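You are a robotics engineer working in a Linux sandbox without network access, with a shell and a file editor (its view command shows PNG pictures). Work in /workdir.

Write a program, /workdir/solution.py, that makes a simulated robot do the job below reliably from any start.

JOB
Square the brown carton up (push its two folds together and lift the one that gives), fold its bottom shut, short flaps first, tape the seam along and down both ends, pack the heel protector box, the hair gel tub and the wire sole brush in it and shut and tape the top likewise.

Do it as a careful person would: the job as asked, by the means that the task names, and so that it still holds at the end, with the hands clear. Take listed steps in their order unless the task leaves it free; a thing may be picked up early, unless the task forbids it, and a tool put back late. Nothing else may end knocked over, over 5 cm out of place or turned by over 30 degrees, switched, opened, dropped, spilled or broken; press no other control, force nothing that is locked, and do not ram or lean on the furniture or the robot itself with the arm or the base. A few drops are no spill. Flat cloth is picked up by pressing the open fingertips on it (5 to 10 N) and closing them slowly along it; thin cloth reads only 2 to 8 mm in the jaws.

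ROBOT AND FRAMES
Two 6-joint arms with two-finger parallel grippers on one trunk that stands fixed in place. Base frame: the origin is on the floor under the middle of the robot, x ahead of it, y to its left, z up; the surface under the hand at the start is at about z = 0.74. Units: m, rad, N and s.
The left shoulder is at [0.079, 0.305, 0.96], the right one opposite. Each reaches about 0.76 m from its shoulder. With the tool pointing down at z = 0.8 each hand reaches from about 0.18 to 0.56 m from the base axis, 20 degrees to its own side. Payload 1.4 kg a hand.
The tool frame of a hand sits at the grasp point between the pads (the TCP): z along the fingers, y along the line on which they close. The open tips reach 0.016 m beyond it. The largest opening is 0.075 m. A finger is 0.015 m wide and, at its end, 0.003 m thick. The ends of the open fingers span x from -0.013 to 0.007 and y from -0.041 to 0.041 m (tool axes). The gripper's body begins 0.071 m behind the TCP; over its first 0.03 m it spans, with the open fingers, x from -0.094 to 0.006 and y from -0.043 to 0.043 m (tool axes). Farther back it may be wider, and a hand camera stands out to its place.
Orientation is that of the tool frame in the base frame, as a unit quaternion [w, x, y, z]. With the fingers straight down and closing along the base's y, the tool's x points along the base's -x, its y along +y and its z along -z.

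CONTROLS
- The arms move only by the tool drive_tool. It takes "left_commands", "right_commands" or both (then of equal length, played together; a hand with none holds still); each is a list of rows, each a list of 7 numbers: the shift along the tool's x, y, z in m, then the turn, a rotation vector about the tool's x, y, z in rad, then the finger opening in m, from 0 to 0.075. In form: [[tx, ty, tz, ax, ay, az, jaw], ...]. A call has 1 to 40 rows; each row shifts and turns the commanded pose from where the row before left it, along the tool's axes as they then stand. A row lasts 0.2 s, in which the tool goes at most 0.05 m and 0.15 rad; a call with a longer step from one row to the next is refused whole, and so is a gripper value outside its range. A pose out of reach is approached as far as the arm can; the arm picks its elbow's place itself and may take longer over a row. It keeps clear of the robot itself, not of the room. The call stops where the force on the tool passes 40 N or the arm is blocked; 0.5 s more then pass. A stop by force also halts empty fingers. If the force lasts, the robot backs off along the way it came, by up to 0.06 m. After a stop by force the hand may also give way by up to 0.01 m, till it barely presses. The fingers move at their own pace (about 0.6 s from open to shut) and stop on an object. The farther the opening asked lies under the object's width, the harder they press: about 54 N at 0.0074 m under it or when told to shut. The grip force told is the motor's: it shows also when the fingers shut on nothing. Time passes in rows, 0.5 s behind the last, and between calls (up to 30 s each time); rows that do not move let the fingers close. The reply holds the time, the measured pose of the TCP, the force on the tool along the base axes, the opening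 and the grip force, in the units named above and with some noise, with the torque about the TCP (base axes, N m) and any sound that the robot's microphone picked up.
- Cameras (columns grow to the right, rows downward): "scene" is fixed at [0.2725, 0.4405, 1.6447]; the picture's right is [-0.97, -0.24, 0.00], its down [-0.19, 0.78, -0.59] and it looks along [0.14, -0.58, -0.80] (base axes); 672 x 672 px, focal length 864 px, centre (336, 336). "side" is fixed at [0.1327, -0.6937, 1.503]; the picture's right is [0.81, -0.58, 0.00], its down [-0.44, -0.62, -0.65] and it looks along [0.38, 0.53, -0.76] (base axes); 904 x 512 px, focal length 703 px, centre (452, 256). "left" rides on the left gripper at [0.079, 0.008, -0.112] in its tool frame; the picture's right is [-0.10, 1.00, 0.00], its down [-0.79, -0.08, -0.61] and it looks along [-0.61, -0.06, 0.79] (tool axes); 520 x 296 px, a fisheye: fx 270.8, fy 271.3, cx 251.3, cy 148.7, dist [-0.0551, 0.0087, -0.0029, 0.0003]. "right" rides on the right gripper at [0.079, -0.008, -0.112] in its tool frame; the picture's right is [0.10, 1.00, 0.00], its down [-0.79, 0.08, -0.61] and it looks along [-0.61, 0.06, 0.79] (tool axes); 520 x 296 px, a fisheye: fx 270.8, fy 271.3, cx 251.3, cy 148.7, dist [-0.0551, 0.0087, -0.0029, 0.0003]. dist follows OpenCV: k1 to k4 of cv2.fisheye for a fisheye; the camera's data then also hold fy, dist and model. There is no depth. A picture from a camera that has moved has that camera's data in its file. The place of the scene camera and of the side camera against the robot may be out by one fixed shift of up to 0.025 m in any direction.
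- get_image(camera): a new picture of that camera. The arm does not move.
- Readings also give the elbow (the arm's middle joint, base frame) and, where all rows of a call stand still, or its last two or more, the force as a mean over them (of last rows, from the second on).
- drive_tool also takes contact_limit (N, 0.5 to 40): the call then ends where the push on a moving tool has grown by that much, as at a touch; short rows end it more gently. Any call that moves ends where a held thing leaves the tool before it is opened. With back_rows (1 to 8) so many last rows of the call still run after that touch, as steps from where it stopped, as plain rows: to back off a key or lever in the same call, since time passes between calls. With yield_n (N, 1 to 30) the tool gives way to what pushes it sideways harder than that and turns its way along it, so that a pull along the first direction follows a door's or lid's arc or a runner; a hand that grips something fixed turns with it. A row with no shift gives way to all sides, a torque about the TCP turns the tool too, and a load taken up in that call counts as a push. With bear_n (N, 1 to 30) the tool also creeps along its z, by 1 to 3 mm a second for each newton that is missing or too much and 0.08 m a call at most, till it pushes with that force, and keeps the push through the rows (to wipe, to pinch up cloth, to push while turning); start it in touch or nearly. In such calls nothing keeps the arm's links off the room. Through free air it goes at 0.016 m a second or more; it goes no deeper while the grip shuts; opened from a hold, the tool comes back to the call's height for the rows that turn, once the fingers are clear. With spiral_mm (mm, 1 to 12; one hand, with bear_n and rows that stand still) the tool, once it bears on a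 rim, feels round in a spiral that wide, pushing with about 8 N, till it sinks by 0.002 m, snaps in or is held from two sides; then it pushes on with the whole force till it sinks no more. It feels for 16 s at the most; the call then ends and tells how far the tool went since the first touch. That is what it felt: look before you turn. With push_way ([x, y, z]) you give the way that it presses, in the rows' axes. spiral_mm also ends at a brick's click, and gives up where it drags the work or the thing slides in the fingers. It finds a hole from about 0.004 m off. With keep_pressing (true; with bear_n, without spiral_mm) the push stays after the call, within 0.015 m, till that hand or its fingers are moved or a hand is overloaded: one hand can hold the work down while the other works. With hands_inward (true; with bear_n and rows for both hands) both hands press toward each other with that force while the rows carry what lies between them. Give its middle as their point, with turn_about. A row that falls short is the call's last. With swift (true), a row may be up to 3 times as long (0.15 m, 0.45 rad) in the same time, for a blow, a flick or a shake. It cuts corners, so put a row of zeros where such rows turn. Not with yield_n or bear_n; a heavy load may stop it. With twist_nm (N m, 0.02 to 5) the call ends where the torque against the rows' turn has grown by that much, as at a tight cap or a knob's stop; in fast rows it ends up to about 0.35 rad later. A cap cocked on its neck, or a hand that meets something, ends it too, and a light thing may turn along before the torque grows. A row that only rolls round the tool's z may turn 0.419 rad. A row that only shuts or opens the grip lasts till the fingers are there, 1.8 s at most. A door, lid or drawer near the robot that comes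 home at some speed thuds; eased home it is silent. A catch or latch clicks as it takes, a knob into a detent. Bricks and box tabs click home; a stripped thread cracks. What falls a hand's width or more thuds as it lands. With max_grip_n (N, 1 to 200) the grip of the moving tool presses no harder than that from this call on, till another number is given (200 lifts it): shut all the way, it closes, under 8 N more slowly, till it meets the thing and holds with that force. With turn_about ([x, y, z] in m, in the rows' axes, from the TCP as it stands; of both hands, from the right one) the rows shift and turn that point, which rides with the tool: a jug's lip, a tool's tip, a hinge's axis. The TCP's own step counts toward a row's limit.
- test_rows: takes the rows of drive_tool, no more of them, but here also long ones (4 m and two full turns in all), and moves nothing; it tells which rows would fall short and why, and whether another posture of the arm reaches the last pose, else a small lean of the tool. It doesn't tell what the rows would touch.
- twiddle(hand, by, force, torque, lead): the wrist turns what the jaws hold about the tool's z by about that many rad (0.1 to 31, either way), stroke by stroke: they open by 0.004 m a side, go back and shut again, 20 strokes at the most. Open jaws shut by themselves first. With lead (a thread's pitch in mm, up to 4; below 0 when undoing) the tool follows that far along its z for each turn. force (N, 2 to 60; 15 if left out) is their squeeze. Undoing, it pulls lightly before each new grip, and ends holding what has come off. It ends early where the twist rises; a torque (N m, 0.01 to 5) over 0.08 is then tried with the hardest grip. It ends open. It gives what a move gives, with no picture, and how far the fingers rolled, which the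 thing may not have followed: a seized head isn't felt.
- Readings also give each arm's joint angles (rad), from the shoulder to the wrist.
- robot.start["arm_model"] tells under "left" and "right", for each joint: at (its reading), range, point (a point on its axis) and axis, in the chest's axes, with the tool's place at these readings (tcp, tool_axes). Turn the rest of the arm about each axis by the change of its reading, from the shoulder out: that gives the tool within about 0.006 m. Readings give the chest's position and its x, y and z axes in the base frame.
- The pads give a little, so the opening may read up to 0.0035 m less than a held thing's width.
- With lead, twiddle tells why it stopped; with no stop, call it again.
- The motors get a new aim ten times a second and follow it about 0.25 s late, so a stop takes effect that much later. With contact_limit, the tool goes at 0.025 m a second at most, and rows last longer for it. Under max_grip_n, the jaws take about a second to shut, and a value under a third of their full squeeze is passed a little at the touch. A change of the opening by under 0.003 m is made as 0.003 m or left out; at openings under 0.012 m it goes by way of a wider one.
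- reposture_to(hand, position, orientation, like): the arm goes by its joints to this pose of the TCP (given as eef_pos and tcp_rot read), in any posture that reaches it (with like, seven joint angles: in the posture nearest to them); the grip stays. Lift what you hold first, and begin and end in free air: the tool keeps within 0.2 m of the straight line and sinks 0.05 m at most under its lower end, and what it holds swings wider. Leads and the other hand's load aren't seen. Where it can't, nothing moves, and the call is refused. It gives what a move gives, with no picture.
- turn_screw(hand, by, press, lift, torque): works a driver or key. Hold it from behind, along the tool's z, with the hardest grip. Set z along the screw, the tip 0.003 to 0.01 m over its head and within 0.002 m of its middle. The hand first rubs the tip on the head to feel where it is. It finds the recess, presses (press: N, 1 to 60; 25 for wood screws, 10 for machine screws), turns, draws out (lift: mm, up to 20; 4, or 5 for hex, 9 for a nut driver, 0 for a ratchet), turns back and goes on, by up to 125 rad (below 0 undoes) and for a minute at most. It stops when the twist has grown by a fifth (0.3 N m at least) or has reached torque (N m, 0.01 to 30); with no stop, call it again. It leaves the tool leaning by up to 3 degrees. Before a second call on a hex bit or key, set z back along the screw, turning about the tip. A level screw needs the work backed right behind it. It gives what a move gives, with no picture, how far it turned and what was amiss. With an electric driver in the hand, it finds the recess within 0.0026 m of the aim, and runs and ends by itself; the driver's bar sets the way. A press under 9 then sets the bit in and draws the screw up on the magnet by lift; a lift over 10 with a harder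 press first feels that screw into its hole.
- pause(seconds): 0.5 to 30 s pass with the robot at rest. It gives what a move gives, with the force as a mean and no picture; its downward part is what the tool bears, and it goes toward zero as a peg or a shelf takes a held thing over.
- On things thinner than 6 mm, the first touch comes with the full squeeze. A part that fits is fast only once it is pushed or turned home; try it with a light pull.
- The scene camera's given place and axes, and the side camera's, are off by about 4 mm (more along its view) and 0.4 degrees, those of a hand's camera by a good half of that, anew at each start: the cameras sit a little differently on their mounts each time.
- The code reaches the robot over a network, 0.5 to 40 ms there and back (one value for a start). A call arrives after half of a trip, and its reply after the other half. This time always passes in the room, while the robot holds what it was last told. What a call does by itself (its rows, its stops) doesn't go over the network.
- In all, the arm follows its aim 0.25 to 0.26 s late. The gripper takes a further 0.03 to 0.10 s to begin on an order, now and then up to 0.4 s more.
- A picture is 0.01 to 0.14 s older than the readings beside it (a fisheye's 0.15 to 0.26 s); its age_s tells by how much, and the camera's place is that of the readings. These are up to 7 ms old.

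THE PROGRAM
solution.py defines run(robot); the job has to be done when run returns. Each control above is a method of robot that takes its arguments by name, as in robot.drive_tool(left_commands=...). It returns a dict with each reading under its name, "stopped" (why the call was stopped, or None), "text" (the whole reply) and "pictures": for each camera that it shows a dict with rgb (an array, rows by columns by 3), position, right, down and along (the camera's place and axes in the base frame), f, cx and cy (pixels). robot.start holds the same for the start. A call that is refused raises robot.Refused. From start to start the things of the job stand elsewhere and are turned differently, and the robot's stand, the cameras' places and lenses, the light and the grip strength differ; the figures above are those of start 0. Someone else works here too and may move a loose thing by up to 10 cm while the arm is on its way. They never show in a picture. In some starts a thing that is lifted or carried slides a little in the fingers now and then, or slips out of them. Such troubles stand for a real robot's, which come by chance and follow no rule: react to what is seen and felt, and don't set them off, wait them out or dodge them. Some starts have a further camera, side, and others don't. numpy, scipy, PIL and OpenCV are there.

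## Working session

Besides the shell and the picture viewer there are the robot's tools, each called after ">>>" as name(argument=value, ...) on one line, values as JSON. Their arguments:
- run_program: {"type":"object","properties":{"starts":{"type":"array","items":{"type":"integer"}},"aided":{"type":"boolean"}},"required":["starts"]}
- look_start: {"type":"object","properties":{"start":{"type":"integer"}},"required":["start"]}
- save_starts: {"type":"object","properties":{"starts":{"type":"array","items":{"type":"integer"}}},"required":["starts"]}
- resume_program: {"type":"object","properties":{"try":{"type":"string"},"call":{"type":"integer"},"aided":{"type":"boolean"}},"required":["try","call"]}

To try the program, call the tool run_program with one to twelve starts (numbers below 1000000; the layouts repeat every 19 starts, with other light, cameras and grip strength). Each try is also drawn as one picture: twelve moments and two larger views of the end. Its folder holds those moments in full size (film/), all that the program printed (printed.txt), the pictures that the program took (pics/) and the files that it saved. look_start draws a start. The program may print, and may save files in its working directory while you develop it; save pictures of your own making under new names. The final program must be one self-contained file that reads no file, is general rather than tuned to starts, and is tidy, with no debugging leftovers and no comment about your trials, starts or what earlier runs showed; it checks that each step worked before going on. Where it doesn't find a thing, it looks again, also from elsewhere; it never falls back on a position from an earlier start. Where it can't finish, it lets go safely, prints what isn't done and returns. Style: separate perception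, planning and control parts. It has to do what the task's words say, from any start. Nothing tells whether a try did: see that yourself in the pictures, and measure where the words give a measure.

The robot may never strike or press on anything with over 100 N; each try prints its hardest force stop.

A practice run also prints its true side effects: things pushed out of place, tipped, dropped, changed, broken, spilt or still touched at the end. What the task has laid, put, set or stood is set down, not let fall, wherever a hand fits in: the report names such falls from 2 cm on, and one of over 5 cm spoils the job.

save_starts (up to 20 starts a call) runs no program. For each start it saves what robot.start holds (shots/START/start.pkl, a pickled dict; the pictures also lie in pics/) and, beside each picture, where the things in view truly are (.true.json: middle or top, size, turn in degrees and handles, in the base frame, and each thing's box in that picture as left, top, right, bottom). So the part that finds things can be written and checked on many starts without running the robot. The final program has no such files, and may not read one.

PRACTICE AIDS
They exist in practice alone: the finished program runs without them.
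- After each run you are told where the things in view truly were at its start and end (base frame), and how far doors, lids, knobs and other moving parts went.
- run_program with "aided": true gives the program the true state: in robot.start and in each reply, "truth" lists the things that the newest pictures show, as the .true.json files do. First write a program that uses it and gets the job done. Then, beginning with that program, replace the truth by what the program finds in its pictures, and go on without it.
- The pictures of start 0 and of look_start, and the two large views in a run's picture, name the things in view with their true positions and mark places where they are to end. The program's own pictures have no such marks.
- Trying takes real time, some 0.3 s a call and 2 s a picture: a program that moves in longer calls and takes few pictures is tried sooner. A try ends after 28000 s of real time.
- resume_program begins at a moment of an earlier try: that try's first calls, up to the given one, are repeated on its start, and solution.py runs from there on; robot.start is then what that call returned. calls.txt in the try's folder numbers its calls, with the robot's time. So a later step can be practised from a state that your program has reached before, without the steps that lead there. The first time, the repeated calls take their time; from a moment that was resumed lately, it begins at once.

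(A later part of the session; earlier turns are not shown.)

View /workdir/tmp/a.png

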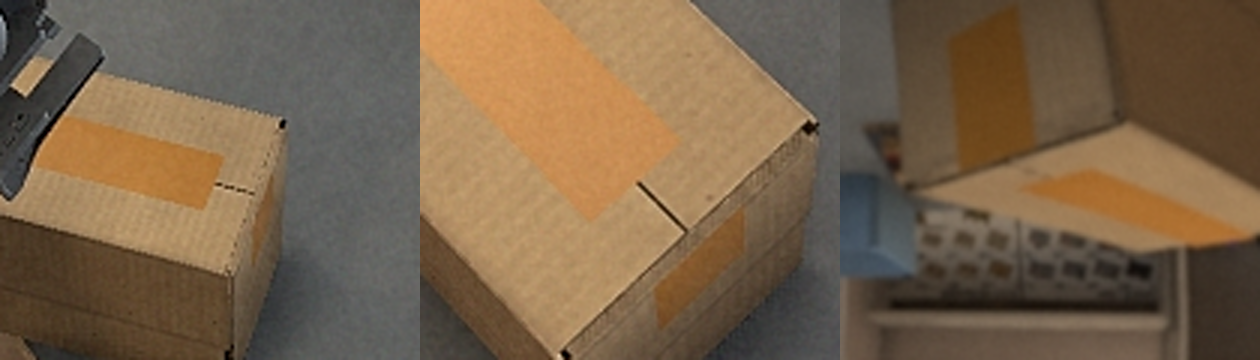

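```bash
cd /workdir; wc -l src/* tools/* exp/all.py; cat tools/final.py; cat tools/mk.sh; cat exp/all.py; cat src/e0_run.txt
```

```text
   193 src/a_geom.py
    80 src/b0_camera.py
   242 src/b1_things.py
   130 src/b2_sight.py
   218 src/b3_belief.py
   191 src/b4_eye.py
   150 src/b8_space.py
   578 src/b9_plans.py
   233 src/c_control.py
   207 src/d0_hands.py
   467 src/d1_steps.py
   246 src/dbg.py
     8 src/e0_run.txt
     3 tools/brief.sh
     4 tools/crop.py
    65 tools/dry.py
     7 tools/ed.py
    11 tools/final.py
    26 tools/layouts.py
     7 tools/lib.py
    19 tools/looks.py
     5 tools/mk.sh
    20 tools/overview.py
    20 tools/places.py
    43 tools/replay.py
    12 tools/seg.py
    18 tools/sheet.py
    15 tools/state.py
    14 tools/tapelog.py
     5 exp/all.py
  3237 total
"""builds the dev-free program: final.py [out]"""
import glob,re,sys,py_compile
s=''.join(open(f).read() for f in sorted(glob.glob('/workdir/src/[a-d]*_*.py')))+open('/workdir/src/e0_run.txt').read()
out=[]
for l in s.split('\n'):
    t=l.strip()
    if re.match(r'(if look: )?(DBG2?|SHOW|MARK|GOOD|WHERE|PASSED|ROLLER)\(',t) or t.startswith(('arm.note =','places[-1].rating')) or 'SKIP()' in t: continue
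    out.append(l)
f=sys.argv[1] if len(sys.argv)>1 else '/workdir/solution.py'
open(f,'w').write('\n'.join(out)); py_compile.compile(f,doraise=True)
print(f,len(out),'lines; longest',max(map(len,out)))
#!/bin/bash
# usage: mk.sh exp/foo.py  -> builds an experiment as solution.py
cd /workdir
cat $(ls src/[a-d]*_*.py | LC_ALL=C sort) src/dbg.py "$@" > solution.py
python3 -m py_compile solution.py
def run(robot):
    CTX.update(most=4,upto=99)
    j=get_job(robot)
    try: builtins.print('LEFT',j.do()[:1])
    except SystemExit: builtins.print('stopped at task',SKIP())


def run(robot):
    try:
        left_over = Job(rig := Rig(robot), Eye(rig)).do()
    except robot.Refused as refusal:
        left_over = ["the rest of the job, for the robot refused a call: %s" % refusal]
    print("Not done: " + "; ".join(left_over) if left_over else "The job is done.")
```

```bash
cd /workdir; cat src/a_geom.py src/b0_camera.py src/b1_things.py
```

```text
import copy
import math
import re
from functools import partial

import cv2
import numpy as np
from scipy import linalg, ndimage
from scipy.spatial.transform import Rotation

# =============================================================================
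# Geometry
# =============================================================================

X, Y, Z = np.eye(3)
DEG = math.pi / 180


def vec(*v):
    return np.array(v, float)


def unit(v):
    v = np.asarray(v, float)
    return v / np.linalg.norm(v, axis=-1, keepdims=True)


def wrap(a):
    return (a + math.pi) % (2 * math.pi) - math.pi


def rot(turn):
    """The matrix of a rotation vector, or a stack of them."""
    turn = np.asarray(turn, float)
    if turn.ndim == 1:
        return cv2.Rodrigues(turn)[0]
    return Rotation.from_rotvec(turn.reshape(-1, 3)).as_matrix().reshape(*turn.shape, 3)


def rotvec(R):
    return Rotation.from_matrix(R).as_rotvec()


def pose(p=(0, 0, 0), R=np.eye(3)):
    p = np.asarray(p, float)
    T = np.zeros(np.broadcast_shapes(p.shape[:-1], R.shape[:-2]) + (4, 4))
    T[..., :3, :3], T[..., :3, 3], T[..., 3, 3] = R, p, 1
    return T


def inverse(T):
    R = np.swapaxes(T[..., :3, :3], -1, -2)
    return pose(-(R @ T[..., :3, 3:])[..., 0], R)


def apply(T, points):
    """Points moved by a pose; a stack of poses gives a stack of results."""
    points = np.asarray(points, float)
    shift = T[..., :3, 3] if points.ndim == 1 else T[..., None, :3, 3]
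    return points @ np.swapaxes(T[..., :3, :3], -1, -2) + shift


def shifted(T, shift):
    return pose(T[..., :3, 3] + shift, T[..., :3, :3])


def nudged(T, change):
    """A pose shifted by the first three numbers and turned about its own origin by the next three."""
    return pose(T[:3, 3] + change[:3], rot(change[3:6]) @ T[:3, :3])


def turn_about(point, turn):
    R = rot(turn)
    return pose(point - R @ point, R)


def blend(A, B, s):
    turn = rotvec(A[:3, :3].T @ B[:3, :3])
    return pose((1 - s) * A[:3, 3] + s * B[:3, 3], A[:3, :3] @ rot(s * turn))


def gap(A, B):
    """Distance and angle between two poses."""
    return (float(np.linalg.norm(A[:3, 3] - B[:3, 3])),
            float(np.linalg.norm(rotvec(A[:3, :3].T @ B[:3, :3]))))


def yaw_of(T):
    return math.atan2(T[1, 0], T[0, 0])


def axes(z, y):
    """Tool axes with the fingers along z, closing along y as nearly as can be."""
    z = unit(z)
    x = unit(np.cross(y, z))
    return np.stack(np.broadcast_arrays(x, np.cross(z, x), z), -1)


def hand(yaw=0.0, pitch=0.0, lean=0.0):
    """Fingers down, facing yaw; then their tips swung forward (pitch) and to the left (lean)."""
    return rot(Z * yaw) @ rot(X * lean) @ rot(-Y * pitch) @ np.diag([-1.0, 1.0, -1.0])


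class Kinematics:
    """Closed-form model of one arm, with the measures that the robot tells."""

    def __init__(self, model, chest):
        used = [0, 1, 3, 4, 5, 6]
        self.at = np.array(model["at"])[used]
        self.limits = np.array(model["range"])[used]
        self.points = np.array(model["point"])[used] + chest
        self.axes = np.array([unit(a) for a in np.array(model["axis"])[used]])
        self.twists = np.zeros((6, 4, 4))
        self.twists[:, :3, :3] = np.cross(np.eye(3), self.axes[:, None])
        self.twists[:, :3, 3] = np.cross(self.points, self.axes)
        self.home = pose(np.array(model["tcp"]) + chest,
                         Rotation.from_matrix(np.array(model["tool_axes"]).T).as_matrix())
        base, shoulder, elbow, wrist, _, roll = self.points
        along = self.home[:3, 2]
        centre = roll + along * ((self.points[4] - roll) @ along)
        self.centre = apply(inverse(self.home), centre)
        self.base = base
        self.shoulder = (np.linalg.norm((shoulder - base)[:2]), shoulder[2])
        self.links = [np.linalg.norm(b - a) for a, b in ((shoulder, elbow), (elbow, wrist), (wrist, centre))]
        self.signs, self.zero, self.stand = np.ones(6), np.zeros(6), np.eye(4)
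        angles = self._angles(self.home)[0]
        for i in range(6):
            moved = self.forward(self.at + 0.05 * np.eye(6)[i])
            self.signs[i] = np.sign(self._angles(moved)[0][i] - angles[i])
        self.zero = self.at - self.signs * angles

    def mended(self, stand, offsets):
        """The model of the same arm moved as a whole, and with joints that are turned farther than they read."""
        other = copy.copy(self)
        other.stand, other.at, other.zero = stand, self.at - offsets, self.zero - offsets
        return other

    def frames(self, q):
        """The rigid motion of every link away from the posture of the model."""
        turns = (q - self.at)[..., None, None]
        steps = np.eye(4) + np.sin(turns) * self.twists + (1 - np.cos(turns)) * (self.twists @ self.twists)
        steps[..., 0, :, :] = self.stand @ steps[..., 0, :, :]
        for i in range(1, 6):
            steps[..., i, :, :] = steps[..., i - 1, :, :] @ steps[..., i, :, :]
        return steps

    def forward(self, q):
        return self.frames(q)[..., -1, :, :] @ self.home

    def jacobian(self, q, point):
        """Six columns: how a point on the tool shifts (top) and the tool turns (bottom) with each joint."""
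        frames = self.frames(q)
        axis = (frames[..., :3, :3] @ self.axes[:, :, None])[..., 0]
        on_axis = (frames[..., :3, :3] @ self.points[:, :, None])[..., 0] + frames[..., :3, 3]
        return np.swapaxes(np.concatenate([np.cross(axis, point[..., None, :] - on_axis), axis], -1), -1, -2)

    def burden(self, q, cargo_at=(0, 0, 0), cargo=0.0):
        """The torque on each joint from the weight of the links and of a cargo."""
        frames, tool = self.frames(q), self.forward(q)
        weights = [(1, apply(frames[1], self.points[2]), 12), (2, apply(frames[2], self.points[3]), 5),
                   (3, apply(frames[3], self.points[4]), 4), (5, apply(tool, (-0.01, 0, -0.11)), 9), (5, apply(tool, cargo_at), cargo)]
        return -sum(self.jacobian(q, point)[2] * (np.arange(6) <= link) * weight for link, point, weight in weights)

    def _angles(self, T):
        """Angles of the links in the arm's plane, and how much stretch is left (m)."""
        T = inverse(self.stand) @ T
        centre = apply(T, self.centre) - self.base * vec(1, 1, 0)
        heading = np.arctan2(centre[..., 1], centre[..., 0])
        local = rot(-heading[..., None] * Z) @ T[..., :3, :3]
        x, z = local[..., 0], local[..., 2]
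        third = np.arctan2(z[..., 0], z[..., 2]) % (2 * math.pi)
        swing = np.arcsin(np.clip(z[..., 1], -1, 1))
        normal = np.cos(third)[..., None] * X - np.sin(third)[..., None] * Z
        roll = np.arctan2((np.cross(normal, x) * z).sum(-1), (normal * x).sum(-1))
        a, b, c = self.links
        r = np.hypot(centre[..., 0], centre[..., 1]) - self.shoulder[0] - c * np.sin(third)
        h = centre[..., 2] - self.shoulder[1] - c * np.cos(third)
        d = np.hypot(r, h)
        bend = np.arccos(np.clip((d * d - a * a - b * b) / (2 * a * b), -1, 1))
        first = np.arctan2(r, h) - np.arctan2(b * np.sin(bend), a + b * np.cos(bend))
        return np.stack([heading, first, bend, wrap(third - first - bend), swing, roll], -1), a + b - d

    def joints(self, T):
        return self.zero + self.signs * self._angles(T)[0]

    def slack(self, q):
        """How far (rad) a posture is from the nearest joint limit, or from a straight elbow."""
        return np.minimum(np.minimum(q - self.limits[:, 0], self.limits[:, 1] - q).min(-1), q[..., 2] - 0.3)

    def margin(self, T):
        """The slack at a tool pose; below 0 the pose is out of reach."""
        angles, stretch = self._angles(T)
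        return np.minimum(self.slack(self.zero + self.signs * angles), 50 * stretch - 0.1)


# =============================================================================
# Perception
# =============================================================================

class View:
    """One picture with the camera that took it."""

    def __init__(self, picture, name, stance=None):
        self.name, self.stance = name, stance  # a hand's camera comes with the stance of its arm
        self.rgb = np.asarray(picture["rgb"], np.float32)
        self.height, self.width = self.rgb.shape[:2]
        turn = np.column_stack([picture["right"], picture["down"], picture["along"]])
        self.pose = self.told = pose(picture["position"], Rotation.from_matrix(turn).as_matrix())
        self.focal = vec(picture["f"], picture.get("fy", picture["f"]))
        self.centre = vec(picture["cx"], picture["cy"]) - 0.5
        self.dist = np.array(picture["dist"]) if picture.get("model") == "fisheye" else None
        self.free = np.ones((self.height, self.width), np.uint8)  # where neither the hand nor the rim of the lens is seen
        self.balls = np.zeros((0, 4))  # the arms, as far as they may stand in the way
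        if self.dist is not None:
            v, u = np.indices(self.free.shape)
            self.free[np.hypot(u - self.centre[0], v - self.centre[1]) > 268] = 0

    def mask_hand(self, tool, jaw):
        """Leave out what the hand that carries the camera hides."""
        finger = vec([0.008, -0.003, 0.021], [0.008, 0.007, 0.021], [-0.04, -0.003, -0.02], [0.008, 0.028, -0.048],
                     [0.008, 0.028, -0.071], [0.008, -0.003, -0.071]) + Y * jaw / 2
        body = vec([0.006, 0.046, -0.067], [0.006, -0.046, -0.067], [0.02, 0.046, -0.1], [0.02, -0.046, -0.1])
        for corners in (finger, finger * (1, -1, 1), body):
            points = np.linspace(corners[:, None], corners[None], 5).reshape(-1, 3)
            cv2.fillConvexPoly(self.free, cv2.convexHull(np.int32(self.project(apply(tool, points)))), 0)

    @property
    def place(self):
        return self.pose[:3, 3]

    def _bent(self, angle):
        a2 = angle * angle
        k = self.dist
        return angle * (1 + a2 * (k[0] + a2 * (k[1] + a2 * (k[2] + a2 * k[3]))))

    def project(self, points):
        p = (np.asarray(points, float) - self.place) @ self.pose[:3, :3]
        if self.dist is None:
            return p[..., :2] / np.maximum(p[..., 2:], 1e-6) * self.focal + self.centre
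        r = np.maximum(np.linalg.norm(p[..., :2], axis=-1, keepdims=True), 1e-9)
        angle = np.minimum(np.arctan2(r, p[..., 2:]), 1.7)
        return p[..., :2] / r * self._bent(angle) * self.focal + self.centre

    def rays(self, pixels):
        d = (np.asarray(pixels, float) - self.centre) / self.focal
        if self.dist is None:
            p = np.concatenate([d, np.ones_like(d[..., :1])], -1)
            p /= np.linalg.norm(p, axis=-1, keepdims=True)
        else:
            r = np.maximum(np.linalg.norm(d, axis=-1, keepdims=True), 1e-9)
            angle = r.copy()
            for _ in range(8):
                angle = angle + (r - self._bent(angle))
            p = np.concatenate([d / r * np.sin(angle), np.cos(angle)], -1)
        return p @ self.pose[:3, :3].T

    def clear(self, pixels):
        """Whether pixels are well inside of the picture and not masked."""
        u, v = np.moveaxis(np.clip(pixels + 0.5, 0, (self.width - 1, self.height - 1)).astype(int), -1, 0)
        return (self.free[v, u] > 0) & (np.minimum(u, v) > 2) & (u < self.width - 3) & (v < self.height - 3)

    def shows(self, points):
        """Whether points are in the picture and not behind an arm."""
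        sight, to_balls = points - self.place, self.balls[:, :3] - self.place
        far = np.linalg.norm(sight, axis=-1, keepdims=True)
        along = np.clip(sight / far @ to_balls.T, 0, far)
        misses = (to_balls * to_balls).sum(1) - 2 * along * (sight / far @ to_balls.T) + along * along
        return self.clear(self.project(points)) & (sight @ self.pose[:3, 2] > 0.02) & (misses > self.balls[:, 3] ** 2).all(-1)

    def colours(self, pixels):
        """The colours at a two-dimensional array of pixels."""
        pixels = np.clip(pixels, -9, 4000).astype(np.float32)
        return cv2.remap(self.rgb, pixels[..., 0], pixels[..., 1], cv2.INTER_LINEAR, borderMode=cv2.BORDER_REPLICATE)


TABLE = 0.74
RIGHT, FAR, LEFT, NEAR = range(4)
SPRUNG = 38 * DEG  # where a long flap rests once it has been folded
FULL_GRIP = 200
PLAIN, CARD, TAPE, RED, PINK, BLUE, WOOD, BRISTLE, SLATE = range(9)  # paints


class Block:
    """A box, or the upright drum inside of it."""

    def __init__(self, frame, size, paint=PLAIN, drum=False):
        self.frame, self.half, self.paint, self.drum = frame, np.asarray(size, float) / 2, paint, drum


class Thing:
    """A rigid thing at a place. Its parts are blocks in its own frame."""

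    def __init__(self, parts, frame):
        self.parts, self.frame = parts, frame

    def moved(self, frame):
        return Thing(self.parts, frame)

    def nudged(self, change):
        return self.moved(nudged(self.frame, change))

    def blocks(self):
        return [Block(self.frame @ part.frame, 2 * part.half, part.paint, part.drum) for part in self.parts]


TABLE_TOP = Block(pose((0.73, 0, TABLE - 0.05)), (1.0, 2.4, 0.1))
BACKGROUND = Block(pose((0.95, 0, TABLE)), (0.4, 2.4, 0.54))  # the back of the table is left to the other things on it
TRUNK = [Block(pose((-0.115, 0, 0.58)), (0.6, 1.0, 0.6)), Block(pose((-0.1, 0, 1.2)), (0.2, 0.08, 1.0))]


class Carton:
    """The carton: origin in its middle, x along the long walls, z from the bottom to the top.

    Sides 0 to 3 face +x, +y, -x and -y. The ends are -1 (bottom) and 1 (top). The skew is how far the short walls
    are from square, a flap's angle counts inward from the plane of its wall, and taped lists the ends that are so.
    """

    LENGTH, WIDTH, CARD, FLAP = 0.2, 0.13, 0.0036, 0.066
    HINGE = (0.0443, 0.0482)  # from the middle to the flaps of a short and of a long wall

    def __init__(self, frame, skew=0.0, flaps=None, taped=()):
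        self.frame, self.skew, self.taped = frame, skew, tuple(taped)
        self.flaps = {end: np.zeros(4) if flaps is None else np.array(flaps[end], float) for end in (-1, 1)}

    def moved(self, frame):
        return Carton(frame, self.skew, self.flaps, self.taped)

    def nudged(self, change):
        """The carton with its near wall moved by six numbers, its skew changed by the next and its flaps by the rest."""
        other = Carton(np.eye(4), self.skew + change[6], {-1: self.flaps[-1] + change[7:11], 1: self.flaps[1] + change[11:]}, self.taped)
        return other.moved(nudged(self.wall(NEAR), change) @ inverse(other.wall(NEAR)))

    def folded(self, angles):
        """The same carton with some of the flaps at its +z end, by side, at other angles."""
        other = self.moved(self.frame)
        for side, angle in angles.items():
            other.flaps[1][side] = angle
        return other

    def sheared(self, frame, skew):
        """The same carton at another place and, unless tape keeps it square, at another skew."""
        return Carton(frame, self.skew if self.taped else skew, self.flaps, self.taped)

    def with_tape(self):
        """The same carton with its +z end shut and taped."""
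        return Carton(self.frame, self.skew, {**self.flaps, 1: [90 * DEG] * 4}, {*self.taped, 1})

    def without_tape(self):
        """The same carton with the long flaps of its +z end sprung up."""
        return Carton(self.frame, self.skew, self.flaps, set(self.taped) - {1}).folded(dict.fromkeys((NEAR, FAR), SPRUNG))

    def way_of_tape(self):
        """Frames on the seam of the +z end and down both end walls: x along the tape, z outward."""
        top, end = self.HINGE[1] + self.CARD, self.LENGTH / 2 + self.CARD
        return [self.frame @ pose((x, 0, top)) for x in (-0.07, 0, 0.07)] + [
            self.frame @ pose((end * sign, 0, top - 0.026), rot(Y * sign * 90 * DEG)) for sign in (-1, 1)]

    @classmethod
    def lying(cls, x, y, yaw, skew=0.0):
        """The carton on its near wall, whose middle is at x and y, with the +z end to the right of its x."""
        turn = rot(Z * yaw) @ rot(X * math.pi / 2)
        middle = vec(math.sin(skew), math.cos(skew), 0) * cls.WIDTH / 2 + Y * cls.CARD
        return cls(pose(vec(x, y, TABLE) + turn @ middle, turn), skew)

    def standing(self, x, y, yaw):
        """The same carton stood on its -z end."""
        return self.moved(pose((x, y, TABLE + self.HINGE[1] + (self.CARD if -1 in self.taped else self.FLAP)), rot(Z * yaw)))

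    @property
    def shut(self):
        """Whether all flaps of the +z end are down."""
        return self.flaps[1].min() > 72 * DEG

    @property
    def height(self):
        """How far its lowest corner is over the table, leaving out the flaps of a carton that is about to lie on a wall."""
        bearing = [panel for (_, end), panel in self.panels().items() if abs(self.frame[2, 2]) > 0.2 or not end]
        return min(panel.frame[2, 3] - np.abs(panel.frame[2, :3]) @ panel.half for panel in bearing) - TABLE

    def holds(self, point):
        return bool((np.abs(apply(inverse(self.frame), point)) < (self.LENGTH / 2, self.WIDTH / 2, self.HINGE[1] + 0.01)).all())

    def settled(self):
        """The same carton at rest on the table, on the wall or the end that faces down."""
        down = min([self.wall(side)[:3, 1] for side in range(4)] + [self.frame[:3, 2], -self.frame[:3, 2]], key=lambda way: way[2])
        level = self.moved(turn_about(self.frame[:3, 3], np.cross(down, -Z) / np.sinc(math.acos(min(1.0, -down[2])) / math.pi)) @ self.frame)
        return level.moved(shifted(level.frame, -Z * level.height))

    def ways_to_rest(self):
        """The carton on each of its faces and, unless an end is taped, also lying less square."""
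        ways = [self.moved(pose(self.frame[:3, 3], rot(turn * 90 * DEG))).settled() for turn in (0 * X, X, 2 * X, -X, Y, -Y)]
        if not self.taped:
            ways += [Carton.lying(*self.frame[:2, 3], 0, skew * DEG) for skew in (30, 60, 88)]
        return ways

    @property
    def upright(self):
        return abs(self.frame[2, 2]) > 0.7

    @property
    def flat(self):
        return self.skew > 75 * DEG

    def flipped(self):
        """The same carton with the names of its two ends exchanged."""
        flaps = {end: self.flaps[-end][[RIGHT, NEAR, LEFT, FAR]] for end in (-1, 1)}
        return Carton(self.frame @ pose(R=rot(X * math.pi)), -self.skew, flaps, [-end for end in self.taped])

    def reversed(self):
        """The same carton with the names of its opposite sides exchanged."""
        return Carton(self.frame @ pose(R=rot(Z * math.pi)), self.skew, {end: np.roll(self.flaps[end], 2) for end in (-1, 1)}, self.taped)

    def on_near_wall(self):
        """The same lying carton with its sides so named that it lies on the near one. An open sleeve leans toward its +x."""
        carton = self.flipped() if self.skew < 0 and not self.taped else self
        return carton.reversed() if carton.frame[2, 1] < 0 else carton

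    def facing(self, yaw):
        """The same standing carton with its sides so named that its x is nearest to a yaw."""
        return self.reversed() if math.cos(yaw_of(self.frame) - yaw) < 0 else self

    @property
    def foot(self):
        """Of a lying carton: x, y and yaw of the wall that it lies on."""
        return (*self.wall(NEAR)[:2, 3], yaw_of(self.frame))

    def span(self, side):
        return self.LENGTH if side % 2 else self.WIDTH

    def wall(self, side, end=1):
        """A wall's frame: origin in the middle of its inner face, y outward, z toward that end."""
        sin, cos = math.sin(self.skew), math.cos(self.skew)
        sign = 1 if side < 2 else -1
        x, y, out_x, out_y = sign * (vec(sin * self.WIDTH / 2, cos * self.WIDTH / 2, 0, 1) if side % 2 else vec(self.LENGTH / 2, 0, cos, -sin))
        return self.frame @ vec([end * out_y, out_x, 0, x], [-end * out_x, out_y, 0, y], [0, 0, end, 0], [0, 0, 0, 1])

    def flap(self, side, end, angle=None):
        """A flap's frame: origin in the middle of its hinge, y outward, z toward its free edge."""
        angle = self.flaps[end][side] if angle is None else angle
        sin, cos = math.sin(angle), math.cos(angle)
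        return self.wall(side, end) @ vec([1, 0, 0, 0], [0, cos, -sin, 0], [0, sin, cos, self.HINGE[side % 2]], [0, 0, 0, 1])

    def panels(self):
        """The walls (side, 0) and the flaps (side, end) as blocks."""
        out = {}
        for side in range(4):
            out[side, 0] = Block(self.wall(side) @ pose(Y * self.CARD / 2),
                                 (self.span(side), self.CARD, 2 * self.HINGE[side % 2]), CARD)
            for end in (-1, 1):
                out[side, end] = Block(self.flap(side, end) @ pose((0, self.CARD / 2, self.FLAP / 2)),
                                       (self.span(side) - 0.005, self.CARD, self.FLAP), CARD)
        return out

    def blocks(self):
        """The panels, and over each taped seam a patch of card that hides it."""
        return [*self.panels().values(), *(Block(self.frame @ pose(Z * end * (self.HINGE[1] + self.CARD)), (self.LENGTH, 0.07, 0.002), CARD)
                                           for end in self.taped)]


class Gun:
    """The tape gun as it lies on its side: origin in its middle, x to its nose, z up. It tapes toward its -y."""

    name, jaw, girth, squeeze, weight, heavy_at = "gun", 0.075, 0.022, FULL_GRIP, 3.6, vec(0.015, 0, 0)
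    LEVEL, ROLLER, RADIUS = TABLE + 0.029, vec(0.1415, -0.0505, 0), 0.012
    balls = np.array([(x, -0.0177, 0, 0.015) for x in (-0.145, -0.12, -0.095, -0.07)]
                     + [(0.034 + 0.032 * math.cos(a), 0.008 + 0.032 * math.sin(a), 0, 0.029) for a in np.arange(8) * math.pi / 4]
                     + [(0.1, -0.035, 0, 0.028), (0.135, -0.045, 0, 0.026), (-0.02, -0.01, -0.007, 0.022)])
    PARTS = [Block(pose((-0.0905, -0.0177, 0)), (0.127, 0.022, 0.032), RED), Block(pose(ROLLER), (0.023, 0.023, 0.05), PLAIN, True),
             Block(pose((0.034, 0.008, 0)), (0.11, 0.11, 0.048), TAPE, True), Block(pose((0.034, 0.008, 0.001)), (0.076, 0.076, 0.048), RED, True),
             Block(pose((0.105, -0.0075, 0), rot(Z * -65 * DEG)), (0.09, 0.001, 0.048), TAPE)]
    # The hand can take it in the first ways where it lies, but can tape with it only in the last.
    CARRYING = np.array([pose((-0.062, -0.0177, 0), hand(0, pitch * DEG)) for pitch in (-16, -8, 0, 10, 20, 30)])
    TAPING = pose([(-0.048, -0.0177, -0.002)], rot(-Y * 15 * DEG) @ hand(math.pi))

    @classmethod
    def lying(cls, x, y, yaw):
        return pose((x, y, cls.LEVEL), rot(Z * yaw))

    @staticmethod
    def blocks(frame):
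        return [Block(frame @ pose(middle), size) for middle, size in (((-0.09, -0.0177, -0.007), (0.13, 0.024, 0.044)),
                                                                       ((0.034, 0.008, 0), (0.11, 0.11, 0.058)),
                                                                       ((0.11, -0.035, 0), (0.09, 0.056, 0.058)))]


class Good:
    """A thing to be packed: origin in the middle of its underside, x along its length.

    The fingertips take it at grip. In the carton they set it down at slot, with the hand leaning so far to the near side.
    """

    squeeze, weight, heavy_at = 12, 0.5, vec(0, 0, 0.01)

    def __init__(self, name, size, ways, grip, slot, lean, parts):
        self.parts, self.girth = parts, size[1]
        self.name, self.size, self.grip, self.slot, self.lean = name, vec(*size), vec(*grip), vec(*slot), lean * DEG
        self.alike = pose(R=rot(np.outer(np.arange(ways) * 2 * math.pi / ways, Z)))  # turns that leave its shape the same
        self.jaw = min(0.075, size[1] + 0.026)
        reach = (size[0] - size[1]) / 2
        self.balls = np.array([(x, 0, size[2] / 2, 0.6 * size[1]) for x in np.linspace(-reach, reach, 5)])

    def blocks(self, frame):
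        return [Block(frame @ pose(Z * self.size[2] / 2), self.size)]


# Nothing tall may lie at the left end of the carton, where a flap is bent far in.
BOX = Good("heel protector box", (0.075, 0.05, 0.032), 2, (0.012, 0, 0.018), (-0.028, -0.017), -1,
           [Block(pose(Z * 0.016), (0.075, 0.05, 0.032), PINK)])
TUB = Good("hair gel tub", (0.054, 0.054, 0.037), 24, (0, 0, 0.022), (0.062, -0.017), -2,
           [Block(pose(Z * 0.0305), (0.054, 0.054, 0.012), BLUE, True), Block(pose(Z * 0.0125), (0.047, 0.047, 0.025), BLUE, True)])
BRUSH = Good("wire sole brush", (0.14, 0.03, 0.026), 2, (0.02, 0, 0.003), (0.035, 0.037), 18,
             [Block(pose((0.033, 0, 0.007)), (0.074, 0.029, 0.014), WOOD), Block(pose((0.04, 0, 0.015)), (0.052, 0.025, 0.01), BRISTLE),
              *(Block(pose((-0.036, 0.0045 * s, 0.007), rot(Z * 5.5 * DEG * s)), (0.067, 0.0135, 0.014), WOOD) for s in (1, -1))])
GOODS = (BOX, TUB, BRUSH)
BOARD = Block(pose(Z * 0.004), (0.17, 0.22, 0.008), SLATE)  # what the goods lie on
```

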